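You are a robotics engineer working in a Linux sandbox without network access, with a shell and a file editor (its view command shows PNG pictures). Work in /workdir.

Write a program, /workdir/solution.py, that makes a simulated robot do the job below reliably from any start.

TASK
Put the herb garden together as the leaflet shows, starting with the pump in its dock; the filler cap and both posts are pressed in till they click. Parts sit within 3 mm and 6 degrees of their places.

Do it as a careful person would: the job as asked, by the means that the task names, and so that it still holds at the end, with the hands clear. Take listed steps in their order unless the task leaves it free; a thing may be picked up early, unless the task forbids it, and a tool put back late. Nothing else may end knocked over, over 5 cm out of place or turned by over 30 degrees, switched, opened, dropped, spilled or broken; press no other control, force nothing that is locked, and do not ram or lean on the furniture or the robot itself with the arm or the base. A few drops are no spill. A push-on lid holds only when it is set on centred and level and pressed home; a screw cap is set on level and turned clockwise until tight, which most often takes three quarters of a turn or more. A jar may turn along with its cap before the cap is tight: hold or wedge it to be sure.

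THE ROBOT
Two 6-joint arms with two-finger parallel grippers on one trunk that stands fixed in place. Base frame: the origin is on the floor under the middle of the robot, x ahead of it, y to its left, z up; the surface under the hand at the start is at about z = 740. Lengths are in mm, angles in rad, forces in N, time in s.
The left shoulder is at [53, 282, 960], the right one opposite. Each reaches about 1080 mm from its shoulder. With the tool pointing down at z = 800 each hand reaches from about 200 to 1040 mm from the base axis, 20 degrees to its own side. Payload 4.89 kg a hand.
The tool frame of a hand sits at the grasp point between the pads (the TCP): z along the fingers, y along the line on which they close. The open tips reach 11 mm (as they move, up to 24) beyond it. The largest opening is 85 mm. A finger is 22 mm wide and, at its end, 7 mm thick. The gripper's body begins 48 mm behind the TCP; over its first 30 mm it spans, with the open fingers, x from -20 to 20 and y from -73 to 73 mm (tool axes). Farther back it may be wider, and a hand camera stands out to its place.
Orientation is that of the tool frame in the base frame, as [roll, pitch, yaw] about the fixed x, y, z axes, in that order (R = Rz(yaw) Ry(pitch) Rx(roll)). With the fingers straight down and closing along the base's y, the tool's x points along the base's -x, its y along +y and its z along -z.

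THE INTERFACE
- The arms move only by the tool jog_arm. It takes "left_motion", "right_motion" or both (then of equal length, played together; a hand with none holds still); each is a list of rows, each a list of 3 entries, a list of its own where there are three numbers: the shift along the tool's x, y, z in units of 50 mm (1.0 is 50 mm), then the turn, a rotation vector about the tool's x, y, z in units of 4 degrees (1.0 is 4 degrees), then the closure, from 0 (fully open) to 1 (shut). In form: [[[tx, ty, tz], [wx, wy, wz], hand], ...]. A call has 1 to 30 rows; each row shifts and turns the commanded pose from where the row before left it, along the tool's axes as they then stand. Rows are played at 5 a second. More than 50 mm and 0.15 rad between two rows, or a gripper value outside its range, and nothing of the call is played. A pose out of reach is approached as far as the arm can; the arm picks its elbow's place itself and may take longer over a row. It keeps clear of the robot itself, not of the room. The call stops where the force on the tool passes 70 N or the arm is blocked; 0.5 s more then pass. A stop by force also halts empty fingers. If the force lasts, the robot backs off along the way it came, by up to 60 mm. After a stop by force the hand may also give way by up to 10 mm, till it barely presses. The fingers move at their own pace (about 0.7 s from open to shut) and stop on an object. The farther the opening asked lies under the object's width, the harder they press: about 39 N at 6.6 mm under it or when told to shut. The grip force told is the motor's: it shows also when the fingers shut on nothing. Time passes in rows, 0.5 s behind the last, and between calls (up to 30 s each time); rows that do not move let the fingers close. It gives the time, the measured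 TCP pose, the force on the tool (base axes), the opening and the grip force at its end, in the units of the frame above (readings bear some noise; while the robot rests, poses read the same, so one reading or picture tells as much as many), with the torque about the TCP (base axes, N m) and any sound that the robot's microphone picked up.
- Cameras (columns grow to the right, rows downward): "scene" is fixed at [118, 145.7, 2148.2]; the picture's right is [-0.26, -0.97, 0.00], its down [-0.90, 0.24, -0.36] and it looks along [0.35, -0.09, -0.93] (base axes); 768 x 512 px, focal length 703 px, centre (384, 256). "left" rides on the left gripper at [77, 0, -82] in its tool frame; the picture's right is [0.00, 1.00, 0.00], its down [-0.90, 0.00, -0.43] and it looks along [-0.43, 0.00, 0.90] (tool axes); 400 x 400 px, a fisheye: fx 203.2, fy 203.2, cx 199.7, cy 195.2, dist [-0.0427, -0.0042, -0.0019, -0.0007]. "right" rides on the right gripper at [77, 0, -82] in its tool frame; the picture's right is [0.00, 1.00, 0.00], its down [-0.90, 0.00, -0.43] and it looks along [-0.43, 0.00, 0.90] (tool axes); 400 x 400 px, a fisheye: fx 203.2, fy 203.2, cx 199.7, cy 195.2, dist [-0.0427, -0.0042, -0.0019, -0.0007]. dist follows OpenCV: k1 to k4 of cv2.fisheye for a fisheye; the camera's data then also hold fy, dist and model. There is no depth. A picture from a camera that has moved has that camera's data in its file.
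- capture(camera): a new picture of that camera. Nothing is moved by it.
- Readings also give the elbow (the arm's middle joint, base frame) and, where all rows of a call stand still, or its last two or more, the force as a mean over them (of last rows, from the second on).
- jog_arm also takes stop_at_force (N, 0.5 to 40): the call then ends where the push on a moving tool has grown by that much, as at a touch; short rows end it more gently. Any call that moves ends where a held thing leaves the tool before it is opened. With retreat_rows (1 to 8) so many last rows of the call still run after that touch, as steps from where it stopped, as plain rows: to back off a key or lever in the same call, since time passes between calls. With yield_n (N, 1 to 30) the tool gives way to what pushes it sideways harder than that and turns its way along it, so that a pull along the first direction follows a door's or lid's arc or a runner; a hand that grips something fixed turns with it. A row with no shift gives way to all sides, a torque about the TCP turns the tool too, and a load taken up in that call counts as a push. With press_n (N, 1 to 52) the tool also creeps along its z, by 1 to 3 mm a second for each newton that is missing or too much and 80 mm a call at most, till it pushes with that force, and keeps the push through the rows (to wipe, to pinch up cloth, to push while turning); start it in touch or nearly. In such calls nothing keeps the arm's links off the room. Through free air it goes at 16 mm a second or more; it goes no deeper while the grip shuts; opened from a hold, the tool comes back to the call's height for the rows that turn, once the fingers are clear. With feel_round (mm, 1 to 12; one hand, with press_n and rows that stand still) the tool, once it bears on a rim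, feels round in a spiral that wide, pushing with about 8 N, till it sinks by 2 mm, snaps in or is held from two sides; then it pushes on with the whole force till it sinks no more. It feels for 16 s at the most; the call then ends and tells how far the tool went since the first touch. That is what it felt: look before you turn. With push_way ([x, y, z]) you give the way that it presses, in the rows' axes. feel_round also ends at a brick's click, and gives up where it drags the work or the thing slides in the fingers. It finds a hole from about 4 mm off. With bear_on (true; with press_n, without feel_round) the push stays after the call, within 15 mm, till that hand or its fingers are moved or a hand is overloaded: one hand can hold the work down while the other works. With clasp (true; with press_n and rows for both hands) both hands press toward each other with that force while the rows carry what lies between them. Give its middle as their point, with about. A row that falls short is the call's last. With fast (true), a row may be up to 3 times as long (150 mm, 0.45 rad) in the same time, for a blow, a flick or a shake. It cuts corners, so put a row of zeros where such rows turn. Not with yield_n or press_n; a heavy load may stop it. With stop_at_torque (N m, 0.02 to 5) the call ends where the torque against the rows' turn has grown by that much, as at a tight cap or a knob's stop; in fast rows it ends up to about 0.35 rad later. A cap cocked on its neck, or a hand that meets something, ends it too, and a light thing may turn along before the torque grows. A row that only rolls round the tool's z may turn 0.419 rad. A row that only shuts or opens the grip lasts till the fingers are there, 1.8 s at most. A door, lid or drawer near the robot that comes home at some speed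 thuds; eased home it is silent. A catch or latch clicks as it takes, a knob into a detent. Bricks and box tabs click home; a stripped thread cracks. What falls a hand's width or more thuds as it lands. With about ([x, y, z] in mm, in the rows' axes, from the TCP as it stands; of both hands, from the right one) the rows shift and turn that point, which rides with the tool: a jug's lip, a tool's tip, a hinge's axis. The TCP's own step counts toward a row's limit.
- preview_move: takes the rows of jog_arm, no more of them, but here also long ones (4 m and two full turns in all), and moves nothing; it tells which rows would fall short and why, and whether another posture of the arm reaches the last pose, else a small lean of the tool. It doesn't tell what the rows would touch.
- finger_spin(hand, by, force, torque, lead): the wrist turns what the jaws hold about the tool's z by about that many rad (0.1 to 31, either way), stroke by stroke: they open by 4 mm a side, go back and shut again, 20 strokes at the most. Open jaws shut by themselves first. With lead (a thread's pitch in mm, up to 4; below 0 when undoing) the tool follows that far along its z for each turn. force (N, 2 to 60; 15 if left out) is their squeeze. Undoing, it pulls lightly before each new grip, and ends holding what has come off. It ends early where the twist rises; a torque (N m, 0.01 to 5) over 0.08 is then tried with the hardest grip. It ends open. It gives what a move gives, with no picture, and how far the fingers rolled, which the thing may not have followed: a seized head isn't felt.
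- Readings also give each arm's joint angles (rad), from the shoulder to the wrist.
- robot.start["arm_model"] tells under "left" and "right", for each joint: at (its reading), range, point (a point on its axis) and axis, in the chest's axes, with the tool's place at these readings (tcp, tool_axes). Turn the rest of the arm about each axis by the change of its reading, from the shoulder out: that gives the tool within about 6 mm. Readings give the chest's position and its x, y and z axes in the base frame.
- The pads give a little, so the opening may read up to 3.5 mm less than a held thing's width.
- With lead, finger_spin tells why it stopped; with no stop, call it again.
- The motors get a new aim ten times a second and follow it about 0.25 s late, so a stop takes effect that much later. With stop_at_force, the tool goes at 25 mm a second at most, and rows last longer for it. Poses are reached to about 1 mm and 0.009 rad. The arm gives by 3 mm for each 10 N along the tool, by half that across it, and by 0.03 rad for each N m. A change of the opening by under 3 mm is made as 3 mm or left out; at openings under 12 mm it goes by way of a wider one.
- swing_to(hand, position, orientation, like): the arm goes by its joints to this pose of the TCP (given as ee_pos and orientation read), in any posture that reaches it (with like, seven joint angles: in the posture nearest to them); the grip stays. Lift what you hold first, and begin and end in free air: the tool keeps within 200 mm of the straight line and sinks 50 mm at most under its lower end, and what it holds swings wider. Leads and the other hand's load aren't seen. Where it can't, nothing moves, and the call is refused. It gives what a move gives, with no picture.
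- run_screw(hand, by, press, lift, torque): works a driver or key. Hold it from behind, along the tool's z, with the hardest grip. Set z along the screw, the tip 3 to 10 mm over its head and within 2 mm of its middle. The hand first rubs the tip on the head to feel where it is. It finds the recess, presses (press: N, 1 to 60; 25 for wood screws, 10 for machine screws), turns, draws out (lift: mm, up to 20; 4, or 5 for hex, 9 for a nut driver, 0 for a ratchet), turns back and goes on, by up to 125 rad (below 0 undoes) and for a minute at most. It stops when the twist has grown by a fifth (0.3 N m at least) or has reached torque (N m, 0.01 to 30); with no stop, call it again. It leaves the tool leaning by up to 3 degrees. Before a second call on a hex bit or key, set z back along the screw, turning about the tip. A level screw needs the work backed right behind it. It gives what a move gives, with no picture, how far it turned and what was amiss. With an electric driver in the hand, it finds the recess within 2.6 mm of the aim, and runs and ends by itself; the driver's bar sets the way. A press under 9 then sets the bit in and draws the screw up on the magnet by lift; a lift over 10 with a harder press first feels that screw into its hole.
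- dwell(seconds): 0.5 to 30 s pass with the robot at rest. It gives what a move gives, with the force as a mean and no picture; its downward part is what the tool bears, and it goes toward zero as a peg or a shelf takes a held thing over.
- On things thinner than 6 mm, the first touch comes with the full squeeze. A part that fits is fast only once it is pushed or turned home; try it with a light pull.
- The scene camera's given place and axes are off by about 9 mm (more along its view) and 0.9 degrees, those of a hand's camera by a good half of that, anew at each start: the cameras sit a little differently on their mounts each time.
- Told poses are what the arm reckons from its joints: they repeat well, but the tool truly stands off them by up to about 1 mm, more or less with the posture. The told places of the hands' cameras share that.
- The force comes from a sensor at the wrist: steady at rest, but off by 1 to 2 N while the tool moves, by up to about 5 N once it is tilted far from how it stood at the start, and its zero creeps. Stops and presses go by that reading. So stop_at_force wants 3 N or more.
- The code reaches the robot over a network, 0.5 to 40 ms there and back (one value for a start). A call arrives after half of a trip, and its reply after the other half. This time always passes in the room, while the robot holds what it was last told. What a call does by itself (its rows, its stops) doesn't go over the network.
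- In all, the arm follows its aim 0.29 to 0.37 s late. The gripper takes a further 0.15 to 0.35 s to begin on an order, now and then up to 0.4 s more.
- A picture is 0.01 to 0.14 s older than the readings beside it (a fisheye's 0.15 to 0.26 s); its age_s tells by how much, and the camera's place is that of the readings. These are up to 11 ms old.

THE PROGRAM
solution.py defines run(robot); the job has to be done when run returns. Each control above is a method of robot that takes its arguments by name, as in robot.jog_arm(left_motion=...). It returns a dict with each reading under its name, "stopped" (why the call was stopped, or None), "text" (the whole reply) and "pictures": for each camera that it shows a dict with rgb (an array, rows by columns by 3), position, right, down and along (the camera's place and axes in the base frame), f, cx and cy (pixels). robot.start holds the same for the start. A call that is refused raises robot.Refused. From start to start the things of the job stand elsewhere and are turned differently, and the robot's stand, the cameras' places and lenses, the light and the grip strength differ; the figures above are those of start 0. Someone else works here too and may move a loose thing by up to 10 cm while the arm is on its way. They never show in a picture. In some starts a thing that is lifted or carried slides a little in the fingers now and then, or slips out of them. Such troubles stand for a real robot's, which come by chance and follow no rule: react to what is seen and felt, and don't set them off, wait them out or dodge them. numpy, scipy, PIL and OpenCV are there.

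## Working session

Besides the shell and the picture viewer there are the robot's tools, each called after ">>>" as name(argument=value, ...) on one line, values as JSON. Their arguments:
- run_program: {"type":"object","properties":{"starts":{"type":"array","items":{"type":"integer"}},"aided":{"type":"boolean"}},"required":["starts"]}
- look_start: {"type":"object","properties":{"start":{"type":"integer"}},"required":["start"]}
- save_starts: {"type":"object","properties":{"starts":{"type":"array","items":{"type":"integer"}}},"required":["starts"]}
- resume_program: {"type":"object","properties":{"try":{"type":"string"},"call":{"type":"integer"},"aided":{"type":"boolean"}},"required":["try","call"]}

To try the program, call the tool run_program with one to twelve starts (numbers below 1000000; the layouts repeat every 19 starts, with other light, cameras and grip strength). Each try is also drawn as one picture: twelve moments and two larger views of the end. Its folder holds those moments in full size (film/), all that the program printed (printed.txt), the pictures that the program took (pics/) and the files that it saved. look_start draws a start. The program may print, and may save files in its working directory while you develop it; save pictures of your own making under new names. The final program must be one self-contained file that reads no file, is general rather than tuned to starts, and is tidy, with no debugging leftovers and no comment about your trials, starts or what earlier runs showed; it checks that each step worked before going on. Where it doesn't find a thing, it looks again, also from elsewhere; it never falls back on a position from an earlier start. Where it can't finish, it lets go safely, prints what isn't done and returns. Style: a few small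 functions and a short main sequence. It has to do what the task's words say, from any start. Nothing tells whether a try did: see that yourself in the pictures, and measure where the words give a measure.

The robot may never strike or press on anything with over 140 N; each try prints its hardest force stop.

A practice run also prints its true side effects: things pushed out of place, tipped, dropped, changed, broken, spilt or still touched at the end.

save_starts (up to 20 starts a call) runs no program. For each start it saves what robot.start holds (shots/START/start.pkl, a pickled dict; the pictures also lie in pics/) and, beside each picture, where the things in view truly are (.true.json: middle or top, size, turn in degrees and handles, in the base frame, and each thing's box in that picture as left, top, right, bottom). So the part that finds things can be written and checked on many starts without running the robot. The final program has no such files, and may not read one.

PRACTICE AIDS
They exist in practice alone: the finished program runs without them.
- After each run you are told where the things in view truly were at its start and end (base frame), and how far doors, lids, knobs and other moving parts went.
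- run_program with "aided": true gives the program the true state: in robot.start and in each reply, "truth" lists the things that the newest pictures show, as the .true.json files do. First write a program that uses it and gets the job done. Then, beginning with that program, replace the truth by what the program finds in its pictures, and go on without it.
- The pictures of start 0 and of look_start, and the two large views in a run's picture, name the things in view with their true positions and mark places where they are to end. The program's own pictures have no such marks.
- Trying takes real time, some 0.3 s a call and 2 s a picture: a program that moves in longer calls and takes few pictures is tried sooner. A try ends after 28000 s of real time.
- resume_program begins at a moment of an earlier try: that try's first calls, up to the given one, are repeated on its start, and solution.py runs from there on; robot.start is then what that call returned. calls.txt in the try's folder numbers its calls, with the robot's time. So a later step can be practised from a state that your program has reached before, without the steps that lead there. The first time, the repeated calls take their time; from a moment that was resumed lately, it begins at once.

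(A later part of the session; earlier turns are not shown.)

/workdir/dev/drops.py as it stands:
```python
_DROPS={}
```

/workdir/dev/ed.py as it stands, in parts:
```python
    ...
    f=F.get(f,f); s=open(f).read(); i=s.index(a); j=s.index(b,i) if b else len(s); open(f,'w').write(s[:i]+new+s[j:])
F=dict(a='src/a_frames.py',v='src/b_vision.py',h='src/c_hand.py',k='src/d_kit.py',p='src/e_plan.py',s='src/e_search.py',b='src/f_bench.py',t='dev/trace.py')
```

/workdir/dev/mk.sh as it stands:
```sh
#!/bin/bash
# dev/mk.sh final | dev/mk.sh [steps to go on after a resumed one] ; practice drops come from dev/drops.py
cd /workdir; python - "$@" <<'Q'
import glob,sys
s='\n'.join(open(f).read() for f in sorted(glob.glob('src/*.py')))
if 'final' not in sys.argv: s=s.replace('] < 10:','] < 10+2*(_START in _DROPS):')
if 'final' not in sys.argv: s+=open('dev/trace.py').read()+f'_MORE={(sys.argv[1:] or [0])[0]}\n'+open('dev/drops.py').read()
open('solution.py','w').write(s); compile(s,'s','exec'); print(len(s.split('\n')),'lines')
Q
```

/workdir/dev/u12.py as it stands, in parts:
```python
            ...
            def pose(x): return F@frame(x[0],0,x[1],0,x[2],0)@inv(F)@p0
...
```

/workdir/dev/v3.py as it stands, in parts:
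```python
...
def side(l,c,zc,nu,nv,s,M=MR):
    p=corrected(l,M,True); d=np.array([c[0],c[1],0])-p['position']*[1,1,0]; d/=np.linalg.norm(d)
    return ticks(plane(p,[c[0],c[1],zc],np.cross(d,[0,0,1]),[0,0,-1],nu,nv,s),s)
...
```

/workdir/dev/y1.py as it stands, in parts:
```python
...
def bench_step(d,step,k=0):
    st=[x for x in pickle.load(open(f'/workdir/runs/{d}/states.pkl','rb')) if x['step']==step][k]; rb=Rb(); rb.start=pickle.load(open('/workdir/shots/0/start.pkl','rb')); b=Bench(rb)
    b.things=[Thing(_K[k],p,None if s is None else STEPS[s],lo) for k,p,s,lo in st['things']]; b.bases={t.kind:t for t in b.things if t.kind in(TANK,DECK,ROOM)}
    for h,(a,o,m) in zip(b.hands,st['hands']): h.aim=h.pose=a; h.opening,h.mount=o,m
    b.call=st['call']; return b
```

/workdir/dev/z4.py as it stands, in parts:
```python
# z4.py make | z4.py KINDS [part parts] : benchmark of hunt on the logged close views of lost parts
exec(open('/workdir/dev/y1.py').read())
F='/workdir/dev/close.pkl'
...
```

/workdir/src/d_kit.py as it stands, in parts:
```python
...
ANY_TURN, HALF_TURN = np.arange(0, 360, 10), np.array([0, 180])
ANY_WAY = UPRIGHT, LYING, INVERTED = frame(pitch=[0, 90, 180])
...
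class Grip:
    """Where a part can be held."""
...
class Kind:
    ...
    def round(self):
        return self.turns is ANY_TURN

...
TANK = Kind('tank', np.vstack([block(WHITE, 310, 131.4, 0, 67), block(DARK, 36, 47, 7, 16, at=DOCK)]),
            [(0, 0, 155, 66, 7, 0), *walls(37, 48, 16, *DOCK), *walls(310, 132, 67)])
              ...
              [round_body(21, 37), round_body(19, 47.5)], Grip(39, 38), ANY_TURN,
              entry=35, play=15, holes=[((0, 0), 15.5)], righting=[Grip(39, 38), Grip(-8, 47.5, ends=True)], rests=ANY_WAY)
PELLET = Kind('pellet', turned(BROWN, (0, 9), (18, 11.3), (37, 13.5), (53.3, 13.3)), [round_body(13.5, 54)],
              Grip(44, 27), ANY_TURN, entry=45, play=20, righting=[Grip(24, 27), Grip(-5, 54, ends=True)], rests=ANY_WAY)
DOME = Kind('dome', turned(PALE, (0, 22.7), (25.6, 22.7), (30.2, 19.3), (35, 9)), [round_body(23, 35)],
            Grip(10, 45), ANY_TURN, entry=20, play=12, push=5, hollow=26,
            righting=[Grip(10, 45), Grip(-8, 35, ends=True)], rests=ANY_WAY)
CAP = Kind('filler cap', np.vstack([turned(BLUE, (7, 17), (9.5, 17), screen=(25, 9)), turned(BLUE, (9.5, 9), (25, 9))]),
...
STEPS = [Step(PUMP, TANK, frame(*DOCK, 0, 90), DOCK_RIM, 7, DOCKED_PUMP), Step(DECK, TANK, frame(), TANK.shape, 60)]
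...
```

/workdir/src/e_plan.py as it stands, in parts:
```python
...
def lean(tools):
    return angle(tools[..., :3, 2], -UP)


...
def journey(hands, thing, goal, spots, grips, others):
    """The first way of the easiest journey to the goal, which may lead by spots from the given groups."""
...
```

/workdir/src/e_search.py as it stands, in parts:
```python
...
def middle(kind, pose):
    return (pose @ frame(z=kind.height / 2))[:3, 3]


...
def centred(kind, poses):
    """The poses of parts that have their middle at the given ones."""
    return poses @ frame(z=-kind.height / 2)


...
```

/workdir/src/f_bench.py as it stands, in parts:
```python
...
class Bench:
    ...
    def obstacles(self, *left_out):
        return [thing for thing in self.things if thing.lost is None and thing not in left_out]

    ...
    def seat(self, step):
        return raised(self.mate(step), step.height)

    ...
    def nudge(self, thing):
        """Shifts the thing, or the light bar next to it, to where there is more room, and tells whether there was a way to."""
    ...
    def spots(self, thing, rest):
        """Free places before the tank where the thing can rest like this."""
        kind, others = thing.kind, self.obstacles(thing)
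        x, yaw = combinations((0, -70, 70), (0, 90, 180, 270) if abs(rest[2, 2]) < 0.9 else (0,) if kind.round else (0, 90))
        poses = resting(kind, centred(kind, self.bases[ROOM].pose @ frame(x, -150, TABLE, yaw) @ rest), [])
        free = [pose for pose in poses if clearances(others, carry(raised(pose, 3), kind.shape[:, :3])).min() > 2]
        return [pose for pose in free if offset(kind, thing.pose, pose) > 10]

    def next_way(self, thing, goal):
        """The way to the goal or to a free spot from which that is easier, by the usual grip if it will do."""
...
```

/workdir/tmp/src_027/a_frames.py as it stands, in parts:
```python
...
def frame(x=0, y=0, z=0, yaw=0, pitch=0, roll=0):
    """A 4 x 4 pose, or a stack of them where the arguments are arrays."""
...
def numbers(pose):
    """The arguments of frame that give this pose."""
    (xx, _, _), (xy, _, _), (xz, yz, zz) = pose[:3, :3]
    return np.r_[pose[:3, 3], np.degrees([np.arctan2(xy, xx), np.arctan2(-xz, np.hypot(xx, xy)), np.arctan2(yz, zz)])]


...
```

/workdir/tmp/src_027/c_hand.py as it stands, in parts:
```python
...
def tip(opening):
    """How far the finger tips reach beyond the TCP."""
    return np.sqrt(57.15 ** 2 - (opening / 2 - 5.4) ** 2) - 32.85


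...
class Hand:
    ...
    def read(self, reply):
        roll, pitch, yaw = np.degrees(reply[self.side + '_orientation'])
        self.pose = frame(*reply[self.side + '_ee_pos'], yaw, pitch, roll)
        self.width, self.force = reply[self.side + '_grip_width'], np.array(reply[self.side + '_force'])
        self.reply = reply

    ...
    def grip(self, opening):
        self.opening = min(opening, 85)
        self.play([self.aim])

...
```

```bash
cd /workdir && grep -H "^TAKE" runs/02[0-6]_start*/trace.txt | awk -F: '{print $2}' | sed -E 's/ (left|right) pitch.*//' | sort | uniq -c; echo; python dev/dr.py 020 021 023 024 026 | grep -A3 -E "^==|dome" | grep -E "^==|dome" | cut -c1-900; cat dev/y1.py
```

```text
    192 TAKE basket w38
     48 TAKE deck w12
    194 TAKE dome w45
     46 TAKE filler cap w18
     46 TAKE float stick w14
      1 TAKE light bar w16
     47 TAKE light bar w40
    198 TAKE pellet w27
      7 TAKE pellet w54
    100 TAKE post w16
      1 TAKE pump w30
      1 TAKE pump w38
     73 TAKE pump w40

== 020_start63
10 dome: r30w45 !dome does not go home; hhhhhh F15(dome 925,79,838 20° m0.81 e1/19°) l20w45 OK
11 dome: r30w45 !Traceback (most recent call last): !OPEN [11, 12, 13, 14, 15, 16, 17, 18] !real 1935.2215003967285 cpu 561.89864482
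== 020_start64
11 dome: r10w45 
   DROP hh F12(dome 818,-85,832 0° m0.91 e1/0°) OK
13 dome: r10w45 !Traceback (most recent call last): !OPEN [13, 14, 15, 16, 17, 18] !real 2136.2922644615173 cpu 690.78820202
== 020_start65
11 dome: r20w45 
   DROP hh F11(dome 833,-160,830 0° m0.83 e1/0°) r20w45 OK
== 020_start66
11 dome: r10w45 
   DROP hh F9(dome 818,-40,835 0° m0.97 e3/13°) r0w45 !dome does not go home; hhhh F10(dome 822,-28,835 18° m0.89 e2/19°) r20w45 OK
13 dome: r20w45 
   DROP hh F11(dome 847,-370,765 90° m0.95 e1/90°) r50w45 OK
== 020_start67
11 dome: r20w45 
   DROP hh F8(dome 849,-196,760 0° m0.91 e7/29°) r20w45 !dome does not go home; hh F9(dome 861,5,836 20° m0.89 e2/20°) r20w45 OK
13 dome: r20w45 
   DROP hh F10(dome 897,-311,766 90° m0.89 e1/90°) r60w45 OK
== 020_start68
11 dome: r20w45 
   DROP hhhhhh !right arm did not get through: None; hhhhhhhhhhh F13(dome 481,60,764 97° m0.44 e302/0°) !fingers did not get the dome; hhhhhh !dome was not found; hhhhhhhhh !dome was not found; hhhhhhhhh !dome was not found; !SKIP;
   DROP !left arm fell short; !left arm fell short; !right arm did not get through: None; !left arm did not get through: stopped in row 3 (left hand): ; !deck was not found; !SKIP; !left arm did not get through: stopped in row 3 (left hand): ; !left arm fell short; !left arm did not get through: stopped in row 3 (left hand): ; !deck was not found; !deck was not found; !right arm did not get through: stopped in row 22 (right hand; !right arm fell short; !right arm fell short; !right arm fell short; !right arm fell short; !right arm fell short; !deck was not found; h !right arm did not get through: stopped in row 22 (right hand; hhhhhhhhhhhh F17(dome 799,128,755 92° m0.52 e190/178°) hhhhhhh !left arm fell short; !deck was not found; !deck was not found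; !deck was not found; !deck was not found; !deck was not found; !deck was not found; !deck was not found; !deck was not found; !deck was no
== 021_start306
== 021_start309
== 021_start310
== 021_start312
12 dome: !dome slipped out of the fingers; hh F1(dome 878,-414,761 0° m0.94 e1/0°) r20w45 OK
== 021_start315
10 dome: r10w45 !dome slipped out of the fingers; hh F0(dome 677,-176,768 89° m0.85 e1/89°) r50w45 OK
11 dome: !fingers did not get the dome; hh F1(dome 702,-334,762 0° m0.87 e1/0°) r10w45 OK
== 021_start317
== 021_start320
== 021_start321
10 dome: !fingers did not get the dome; hh F0(dome 693,-391,763 0° m0.94 e2/0°) r10w45 OK
== 023_start401
10 dome: r30w45 
   DROP hh F7(dome 842,-26,841 59° m0.87 e12/180°) !fingers did not get the dome; hh F8(dome 843,-50,841 63° m0.75 e12/180°) !fingers did not get the dome; hhhh F9(dome 836,-82,830 180° m0.92 e0/180°) r120w45 hh F10(dome 749,-132,762 89° m0.95 e1/90°) r40w45 OK
13 dome: r20w45 
   DROP hhhhhhhhh F11(dome 931,-204,838 97° m0.58 e1/27°) r40w45 !dome does not go into its seat; hhhh F12(dome 928,-60,872 71° m0.60 e48/0°) !fingers did not get the dome; hh
== 023_start405
10 dome: r40w45 
   DROP hh F9(dome 868,44,830 180° m0.82 e0/180°) l120w45 hh F10(dome 745,57,762 90° m0.91 e1/90°) l60w45 OK
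== 023_start407
10 dome: r30w45 
   DROP hh F14(dome 802,-110,831 0° m0.81 e1/0°) r30w45 OK
== 023_start409
10 dome: r20w45 
   DROP hhhhhhhhhh F13(dome 877,61,849 108° m0.43 e13/19°) l60w45 !dome does not go into its seat; hhhh F14(dome 876,69,830 0° m0.88 e7/19°) l10w45 !dome does not go home; hh F15(dome 872,67,829 29° m0.81 e8/19°) l10w45 !dome does not go into its seat; hh F16(dome 875,65,836 18° m0.89 e1/19°) l30w45 OK
11 dome: r20w45 !dome does not go home; hhhhhh F17(dome 864,11,830 0° m0.94 e9/20°) r20w45 OK
== 023_start412
10 dome: r0w45 
   DROP hh F3(dome 769,20,833 0° m0.82 e1/0°) OK
13 dome: r20w45 
   DROP hh F4(dome 829,-465,763 0° m0.93 e2/0°) r10w45 OK
== 023_start414
10 dome: r10w45 
   DROP hh F5(dome 821,21,836 0° m0.95 e2/18°) r20w45 OK
11 dome: !seat of the dome does not show; r10w45 !dome slipped out of the fingers; hh F6(dome 825,15,835 0° m0.91 e4/14°) l0w45 OK
12 dome: r20w45 !dome slipped out of the fingers; hh F7(dome 832,-294,761 180° m1.03 e1/180°) r140w45 hh F8(dome 644,-84,762 89° m0.98 e1/90°) r60w45 OK
13 dome: r20w45 
   DROP hh F9(dome 856,-313,762 0° m1.00 e1/0°) r0w45 OK
== 023_start416
10 dome: r10w45 
   DROP hhhhhhhhhh F5(dome 773,-45,844 83° m0.47 e8/31°) l60w45 !dome does not go into its seat; hh F6(dome 774,-42,838 65° m0.63 e7/30°) r60w45 !dome does not go into its seat; hh F7(dome 770,-37,837 53° m0.71 e7/33°) r40w45 !dome does not go into its seat; hhhh F8(dome 770,-35,832 63° m0.72 e10/32°) r50w45 !dome does not go into its seat; hh F9(dome 766,-39,834 62° m0.77 e8/30°) r40w45 !dome does not go into its seat; !SKIP;
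== 023_start417
10 dome: r20w45 
   DROP hh F7(dome 640,-383,763 0° m0.88 e2/0°) r20w45 OK
11 dome: !dome slipped out of the fingers; hh F8(dome 755,-328,763 0° m0.87 e2/0°) r10w45 OK
13 dome: r20w45 
   DROP hh F9(dome 854,-176,764 0° m0.98 e3/0°) r0w45 OK
== 024_start500
== 024_start501
== 024_start502
== 024_start503
11 dome: !dome slipped out of the fingers; hh F1(dome 722,-425,762 0° m0.98) r0w45 !dome does not go home; hhhhhhhh F2(dome 977,-66,769 53° m0.45) SET_ASIDE False NUDGE True !no hand could bring the dome to its seat; hhhhhhhh F3(dome 1007,-142,764 90° m0.46) r10w45 OK
13 dome: SET_ASIDE False NUDGE True !no hand could bring the dome to its seat; hhhhhh F4(dome 1006,-137,769 90° m0.53) SET_ASIDE False NUDGE True !no hand could bring the dome to its seat; hhhhhh F5(dome 1000,-136,764 90° m0.48) SET_ASIDE False NUDGE True !no hand could bring the dome to its seat; hhhhhh F6(dome 1008,-139,764 90° m0.47) SET_ASIDE False NUDGE True !no hand could bring the dome to its seat; hhhhhh F7(dome 1005,-139,752 88° m0.47) SET_ASIDE False NUDGE False !no hand could bring the dome to its seat; hhhhhh F8(dome 1004,-132,753 90° m0.54) SET_ASIDE False NUDGE False !no hand could bring the dome to its seat; hhh !right arm did not get through; hhhhhh F9(dome 1002,-139,752 107° m0.50) SET_ASIDE False NUDGE True !no hand could bring the dome to its seat; !OPEN [13, 14, 15, 16, 17, 18] !real 2159.122192621231 cpu 671.365987475
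== 024_start504
12 dome: !dome slipped out of the fingers; hh F0(dome 789,-414,766 90° m0.89) r60w45 OK
== 024_start505
== 024_start506
== 024_start507
== 026_start608
10 dome: r0w45 
   DROP hh F3(dome 578,-240,766 90° m1.02 e1/90°) r50w45 OK
12 dome: r20w45 
   DROP hh F4(dome 754,-259,762 0° m0.93 e2/0°) r0w45 OK
== 026_start610
10 dome: r30w45 
   DROP hh F7(dome 812,-321,762 0° m0.98 e1/0°) r30w45 OK
11 dome: !seat of the dome does not show; r20w45 OK
12 dome: r20w45 
   DROP hh F8(dome 978,-267,761 180° m1.03 e1/180°) r140w45 hh F9(dome 747,-136,762 90° m1.03 e1/90°) r50w45 OK
== 026_start611
10 dome: r20w45 
   DROP hh F12(dome 771,173,830 16° m0.75 e5/0°) l10w45 !dome does not go home; hh F13(dome 772,164,832 21° m0.83 e6/20°) l10w45 OK
12 dome: r30w45 
   DROP hh F14(dome 747,-186,763 0° m0.78 e2/0°) r0w45 OK
   DROP hh F16(ligh 739,116,857 180° m0.93 e2/179°) hhhhhh F17(dome 751,-14,848 180° m0.64 e26/0°) hhhhhhhh F18(dome 766,3,834 0° m0.64 e1/0°)
12 dome: SET_ASIDE False NUDGE True !no hand could bring the dome to its seat; hh F19(ligh 738,148,842 128° m0.72 e1/127°) hh F20(dome 744,99,871 97° m0.68 e47/0°) SET_ASIDE False NUDGE False !no hand could bring the dome to its seat; hhhhhhhhhh F21(dome 769,3,833 0° m0.54 e1/0°) SET_ASIDE False NUDGE True !no hand could bring the dome to its seat; hhhh !OPEN [12, 13, 18] !real 3003.551156282425 cpu 867.674675279
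== 026_start613
10 dome: r30w45 
   DROP hh F9(dome 769,-414,770 0° m1.02 e9/180°) r30w45 !dome does not go into its seat; hh F10(dome 771,-414,770 0° m0.94 e9/180°) !dome slipped out of the fingers; hh F11(dome 770,-415,770 0° m1.00 e9/180°) r30w45 !dome does not go into its seat; hh F12(dome 771,-414,770 0° m0.97 e9/180°) r30w45 !dome does not go into its seat; hh F13(dome 772,-415,771 0° m0.96 e10/180°) r30w45 !dome does not go into its seat; !SKIP;
11 dome: !dome is not where it was; hh F14(dome 746,-496,763 0° m0.90 e3/0°) r20w45 OK
13 dome: r20w45 
   DROP hh F15(dome 941,-296,763 0° m0.93 e2/0°) r20w45 OK
== 026_start614
12 dome: r20w45 
   DROP hh F9(dome 917,-41,834 0° m0.98 e1/0°) OK
== 026_start615
10 dome: r0w45 
   DROP hh F8(dome 710,-331,764 0° m0.94 e3/0°) r0w45 OK
13 dome: r10w45 !dome slipped out of the fingers; hh F9(dome 806,-435,770 170° m0.94 e1/170°) r120w45 hh F10(dome 642,-185,762 90° m1.05 e1/90°) r30w45 OK
== 026_start616
10 dome: r20w45 
   DROP hh F5(dome 868,69,833 0° m0.78 e1/0°) OK
12 dome: r10w45 
   DROP hh F6(dome 892,-252,761 180° m1.02 e0/180°) r140w45 hh F7(dome 698,-82,763 90° m1.04 e1/90°) r60w45 OK
== 026_start618
10 dome: r20w45 
   DROP hh F5(dome 744,-259,763 0° m0.93 e2/0°) r20w45 OK
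13 dome: r20w45 
   DROP hh F6(dome 916,-288,763 0° m0.87 e2/0°) r10w45 OK
exec(open('/workdir/dev/off.py').read())
_K={k.name:k for k in (TANK,ROOM,LEAFLET,PUMP,DECK,BASKET,PELLET,DOME,CAP,FLOAT,POST,BAR)}; _K.update(TRAYS); _K['table, leaflet and freezer']=ROOM
class Rb: pass
def bench_at(d,i):
    l=pickle.load(open(f'/workdir/runs/{d}/log.pkl','rb'))[i]; rb=Rb(); rb.start=pickle.load(open('/workdir/shots/0/start.pkl','rb')); b=Bench(rb)
    b.things=[Thing(_K[k],p,None if s is None else STEPS[s],lo) for k,p,s,lo in l['things']]; b.bases={t.kind:t for t in b.things if t.kind in(TANK,DECK,ROOM)}
    return b
def bench_step(d,step,k=0):
    st=[x for x in pickle.load(open(f'/workdir/runs/{d}/states.pkl','rb')) if x['step']==step][k]; rb=Rb(); rb.start=pickle.load(open('/workdir/shots/0/start.pkl','rb')); b=Bench(rb)
    b.things=[Thing(_K[k],p,None if s is None else STEPS[s],lo) for k,p,s,lo in st['things']]; b.bases={t.kind:t for t in b.things if t.kind in(TANK,DECK,ROOM)}
    for h,(a,o,m) in zip(b.hands,st['hands']): h.aim=h.pose=a; h.opening,h.mount=o,m
    b.call=st['call']; return b
```

```bash
cd /workdir && head -30 dev/off.py; cat > dev/q1.py <<'Q'
exec(open('/workdir/dev/y1.py').read())
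import time
def show(b,t,goal,tag):
    t0=time.time()
    try: w=b.next_way(t,goal)
    except Exception as e: print(tag,'EXC',repr(e)[:80]); return
    tool=t.pose@w.grasp
    print(tag,f'{w.hand.side} ends={w.grip.ends} cost {w.cost:.0f} lean {lean(tool):.0f} ->', 'GOAL' if w.goal is goal else (middle(t.kind,w.goal).round(),w.goal[:3,2].round(2)), f'{time.time()-t0:.1f}s'); return w
b=bench_step('023_start414',12); print(numbers(b.bases[TANK].pose))
step=STEPS[12]; goal=b.seat(step)
t=min([x for x in b.things if x.kind is DOME and not x.step],key=lambda x:x.pose[0,3])
for rights in ([Grip(10,45),Grip(-8,35,ends=True)],[Grip(10,45)]):
    DOME.righting=rights; print('---',len(rights))
    t.pose=centred(DOME,frame(818,-379,761.5,0,180)); w=show(b,t,goal,'inverted')
    for yaw in (0,180,90,-90):
        for x in (640,644,648):
            t.pose=centred(DOME,frame(x,-14,763,yaw,89)); show(b,t,goal,f'lying x{x} yaw{yaw}')
Q
python dev/q1.py
```

```text
import glob,pickle,time,sys,os
WB=True
sys.path.insert(0,'/workdir/dev')
for f in sorted(glob.glob('/workdir/src/[a-f]_*.py')): exec(compile(open(f).read(),f,'exec'))
from view import save,grid,up
np.set_printoptions(precision=2,suppress=True,linewidth=200)
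class H: gains=np.ones(3)
def load(f):
    L=pickle.load(open(f,'rb')); hands={}
    for l in L:
        h=hands.setdefault(l['side'],H())
        if not hasattr(h,'mount'): h.mount=h.first=l['mount']
        h.pose,h.width=l['pose'],l['width']; l['view']=View(h,l['pic'])
    T={}
    for l in L:
        for t in l['truth'] or []: T[(t['name'],tuple(t['centre']))]=t
    return L,hands,list(T.values())
V=lambda L,*n,side=None:[l['view'] for l in L if l['name'] in n and side in (None,l['side'])]
def draw(view,items,k=2,mask=False):
    im=view.lens['rgb'].copy()
    if mask: im[np.isnan(view.tints[0])]+=np.array([60,0,0],np.uint8)
    im=up(im,k).copy()
    for shape,pose in items:
        _,P,_,_=view.outline(shape,pose[None])
        for u in view.pixels(carry(inv(view.camera())@pose,P)): cv2.circle(im,tuple(np.round(((u+.5)*k-.5)*16).astype(int).tolist()),10,(255,0,255),-1,shift=4)
    return im[::-1,::-1]
def crop(view,c,half=40,n=200,items=(),tint=None):
    cam=view.camera(); d=unit(np.array(c)-cam[:3,3]); r=unit(np.cross(d,UP)+1e-6); dn=np.cross(d,r)
    a=(np.arange(n)-n/2+.5)*2*half/n
    P=np.array(c)+a[None,:,None]*r+a[:,None,None]*dn
[794.78 -14.29 740.   -90.03  -0.     0.  ]
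--- 2
inverted right ends=False cost 81 lean 40 -> (array([645., -84., 763.]), array([ 0., -1.,  0.])) 2.0s
lying x640 yaw0 left ends=True cost 64 lean 1 -> (array([645., -84., 763.]), array([-1., -0.,  0.])) 1.9s
lying x644 yaw0 left ends=True cost 64 lean 1 -> (array([645., -84., 763.]), array([-1., -0.,  0.])) 1.9s
lying x648 yaw0 left ends=True cost 64 lean 1 -> (array([645., -84., 763.]), array([-1., -0.,  0.])) 1.9s
lying x640 yaw180 right ends=False cost 51 lean 39 -> GOAL 0.8s
lying x644 yaw180 right ends=False cost 51 lean 39 -> GOAL 0.8s
lying x648 yaw180 right ends=False cost 51 lean 39 -> GOAL 0.8s
lying x640 yaw90 right ends=False cost 54 lean 49 -> GOAL 0.8s
lying x644 yaw90 right ends=False cost 54 lean 29 -> GOAL 0.8s
lying x648 yaw90 right ends=False cost 54 lean 29 -> GOAL 0.8s
lying x640 yaw-90 right ends=False cost 52 lean 39 -> GOAL 0.8s
lying x644 yaw-90 right ends=False cost 52 lean 39 -> GOAL 0.8s
lying x648 yaw-90 right ends=False cost 53 lean 29 -> GOAL 0.8s
--- 1
inverted right ends=False cost 81 lean 40 -> (array([645., -84., 763.]), array([ 0., -1.,  0.])) 1.8s
lying x640 yaw0 left ends=False cost 69 lean 1 -> (array([645., -14., 763.]), array([ 0., -1.,  0.])) 1.7s
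lying x644 yaw0 left ends=False cost 69 lean 1 -> (array([645., -14., 763.]), array([ 0., -1.,  0.])) 1.6s
lying x648 yaw0 left ends=False cost 69 lean 1 -> (array([645., -14., 763.]), array([ 0., -1.,  0.])) 1.6s
lying x640 yaw180 right ends=False cost 51 lean 39 -> GOAL 0.8s
lying x644 yaw180 right ends=False cost 51 lean 39 -> GOAL 0.8s
lying x648 yaw180 right ends=False cost 51 lean 39 -> GOAL 0.7s
lying x640 yaw90 right ends=False cost 54 lean 49 -> GOAL 0.8s
lying x644 yaw90 right ends=False cost 54 lean 29 -> GOAL 0.8s
lying x648 yaw90 right ends=False cost 54 lean 29 -> GOAL 0.8s
lying x640 yaw-90 right ends=False cost 52 lean 39 -> GOAL 0.7s
lying x644 yaw-90 right ends=False cost 52 lean 39 -> GOAL 0.7s
lying x648 yaw-90 right ends=False cost 53 lean 29 -> GOAL 0.7s
```

```bash
cd /workdir && cat > dev/q2.py <<'Q'
exec(open('/workdir/dev/y1.py').read())
import time,sys
def chain(b,t,goal):
    out=[]; p0=t.pose
    for _ in range(5):
        others=b.obstacles(t); spots=[b.spots(t,r) for r in t.kind.rests]
        w=journey(b.hands,t,goal,spots[:1],[t.kind.grip],others)
        if w.cost>120: w=journey(b.hands,t,goal,spots,t.kind.grips,others)
        if not w.hand: out.append('NONE'); break
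        out.append(f"{w.hand.side[0]}{'E' if w.grip.ends else 's'}{lean(t.pose@w.grasp):.0f}/{w.cost:.0f}")
        if w.goal is goal: break
        t.pose=w.goal
    t.pose=p0; return ' '.join(out)
FULL=[Grip(10,45),Grip(-8,35,ends=True)]
rng=np.random.default_rng(int(sys.argv[2]))
b=bench_step(sys.argv[1],12); T=b.bases[TANK].pose; goal=b.seat(STEPS[12])
t=min([x for x in b.things if x.kind is DOME and not x.step],key=lambda x:x.pose[0,3])
cases=[('inv',centred(DOME,frame(*(T[:2,3]+(dx,dy)),761.5,0,180))) for dx,dy in ((23,-365),(20,-360),(15,-372),(60,-300))]
for tag,(x,y) in (('front',(0,-90.5)),('right',(179.5,0)),('back',(40,90.5))):
    for yaw in (0,180) if tag!='right' else (90,270):
        cases.append((f'{tag}{yaw}',centred(DOME,T@frame(x,y,23+4*(tag=='right'),yaw,89))))
for tag,p in cases:
    t.pose=p; r=[]
    for rights in (FULL,FULL[:1]):
        DOME.righting=rights; r.append(chain(b,t,goal))
    print(sys.argv[1],tag,'|',' | '.join(r),flush=True)
Q
(python dev/q2.py 023_start414 0 > tmp/q2a.txt 2>&1 & python dev/q2.py 026_start610 0 > tmp/q2b.txt 2>&1; wait); cat tmp/q2a.txt tmp/q2b.txt
```

```text
023_start414 inv | rs40/81 rs30/53 | rs40/81 rs30/53
023_start414 inv | rs40/81 rs30/53 | rs40/81 rs30/53
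023_start414 inv | rs40/81 rs30/53 | rs40/81 rs30/53
023_start414 inv | rs40/81 rs30/53 | rs40/81 rs30/53
023_start414 front0 | lE10/65 rs40/51 | NONE
023_start414 front180 | rE10/65 rs40/51 | NONE
023_start414 right90 | rE10/66 rs40/51 | NONE
023_start414 right270 | rE1/66 rs40/51 | NONE
023_start414 back0 | rE1/78 rs30/53 | NONE
023_start414 back180 | rE1/75 rs40/51 | NONE
026_start610 inv | rs40/86 rs60/59 | rs40/86 rs60/59
026_start610 inv | rs40/86 rs60/59 | rs40/86 rs60/59
026_start610 inv | rs40/86 rs60/59 | rs40/86 rs60/59
026_start610 inv | rs40/86 rs60/59 | rs40/86 rs60/59
026_start610 front0 | rE10/71 rs40/57 | NONE
026_start610 front180 | rE10/70 rs40/57 | NONE
026_start610 right90 | rE10/71 rs40/57 | NONE
026_start610 right270 | rE10/72 rs40/57 | NONE
026_start610 back0 | NONE | NONE
026_start610 back180 | NONE | NONE
```

```bash
cd /workdir && cat dev/ed.py; python - <<'Q'
import re
def sub(f,a,b):
    s=open(f).read(); assert s.count(a)==1,(f,a,s.count(a)); open(f,'w').write(s.replace(a,b))
sub('src/d_kit.py',"""            Grip(10, 45), ANY_TURN, entry=20, play=12, push=5, hollow=26,
            righting=[Grip(10, 45), Grip(-8, 35, ends=True)], rests=ANY_WAY)""","""            Grip(10, 45), ANY_TURN, entry=20, play=12, push=5, hollow=26, righting=[Grip(10, 45)], rests=ANY_WAY)""")
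sub('src/d_kit.py',"""              entry=35, play=15, holes=[((0, 0), 15.5)], righting=[Grip(39, 38), Grip(-8, 47.5, ends=True)], rests=ANY_WAY)""",
"""              entry=35, play=15, holes=[((0, 0), 15.5)],
              righting=[Grip(39, 38), Grip(-8, 47.5, ends=True, doubt=50)], rests=ANY_WAY)""")
Q
cat > dev/q3.py <<'Q'
exec(open('/workdir/dev/y1.py').read())
import sys
class Stop(Exception): pass
b=bench_step(sys.argv[1],12); T=b.bases[TANK].pose; goal=b.seat(STEPS[12])
t=min([x for x in b.things if x.kind is DOME and not x.step],key=lambda x:x.pose[0,3])
def travel(hand,*stops):
    best=sys._getframe(1).f_locals['best']; raise Stop(best)
b.travel=travel
for tag,(x,y) in (('front',(0,-90.5)),('front',(100,-90.5)),('right',(179.5,0)),('back',(40,90.5))):
    for yaw in (0,) if tag!='right' else (90,):
        t.pose=centred(DOME,T@frame(x,y,23+4*(tag=='right'),yaw,89)); t.stuck=1; t0=time.time()
        try: r=b.nudge(t); print(tag,x,'nudge',r)
        except Stop as e:
            part,pose,hand,tools=e.args[0]; m=inv(T)@np.r_[middle(DOME,t.pose),1]
            tipp=(inv(T)@tools[0]@frame(z=tip(0)))[:3,3]-m[:3]
            print(tag,x,hand.side,'shift',(inv(T)@pose)[:3,3]-(inv(T)@t.pose)[:3,3],'tips from middle',tipp.round(),f'lean {lean(tools[0]):.0f} {time.time()-t0:.0f}s',flush=True)
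Q
(python dev/q3.py 023_start414 > tmp/q2a.txt 2>&1 & python dev/q3.py 026_start610 > tmp/q2b.txt 2>&1; wait); cat tmp/q2a.txt tmp/q2b.txt
```

```text
def sub(f,a,b):
    f=F.get(f,f); s=open(f).read(); assert s.count(a)==1,(f,a,s.count(a)); open(f,'w').write(s.replace(a,b))
def between(f,a,b,new):
    f=F.get(f,f); s=open(f).read(); i=s.index(a); j=s.index(b,i) if b else len(s); open(f,'w').write(s[:i]+new+s[j:])
F=dict(a='src/a_frames.py',v='src/b_vision.py',h='src/c_hand.py',k='src/d_kit.py',p='src/e_plan.py',s='src/e_search.py',b='src/f_bench.py',t='dev/trace.py')
front 0 right shift [  0.06 -60.     0.  ] tips from middle [ 0.  0. 18.] lean 0 7s
front 100 right shift [  0. -60.   0.] tips from middle [ 0.  0. 18.] lean 0 5s
right 179.5 right shift [  0. 100.   0.] tips from middle [ -0. -32.  -4.] lean 0 7s
back 40 right shift [ 0. 60.  0.] tips from middle [-3. 10. 21.] lean 15 5s
front 0 right shift [ -0. -60.   0.] tips from middle [-0.  0. 18.] lean 0 7s
front 100 right shift [  0. -60.   0.] tips from middle [ 0.  0. 18.] lean 0 5s
right 179.5 right shift [   0. -100.    0.] tips from middle [-5. 38.  4.] lean 45 9s
back 40 nudge False
```

```bash
cd /workdir && dev/mk.sh final && diff tmp/final_027.py solution.py; cp solution.py tmp/final_030.py; cp -r src tmp/src_030; python -c "import importlib.util as u;s=u.spec_from_file_location('s','solution.py');m=u.module_from_spec(s);import sys;sys.modules['s']=m;s.loader.exec_module(m);print('ok')"; rm -rf __pycache__
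```

```text
1473 lines
574c574,575
<               entry=35, play=15, holes=[((0, 0), 15.5)], righting=[Grip(39, 38), Grip(-8, 47.5, ends=True)], rests=ANY_WAY)
---
>               entry=35, play=15, holes=[((0, 0), 15.5)],
>               righting=[Grip(39, 38), Grip(-8, 47.5, ends=True, doubt=50)], rests=ANY_WAY)
578,579c579
<             Grip(10, 45), ANY_TURN, entry=20, play=12, push=5, hollow=26,
<             righting=[Grip(10, 45), Grip(-8, 35, ends=True)], rests=ANY_WAY)
---
>             Grip(10, 45), ANY_TURN, entry=20, play=12, push=5, hollow=26, righting=[Grip(10, 45)], rests=ANY_WAY)
ok
```

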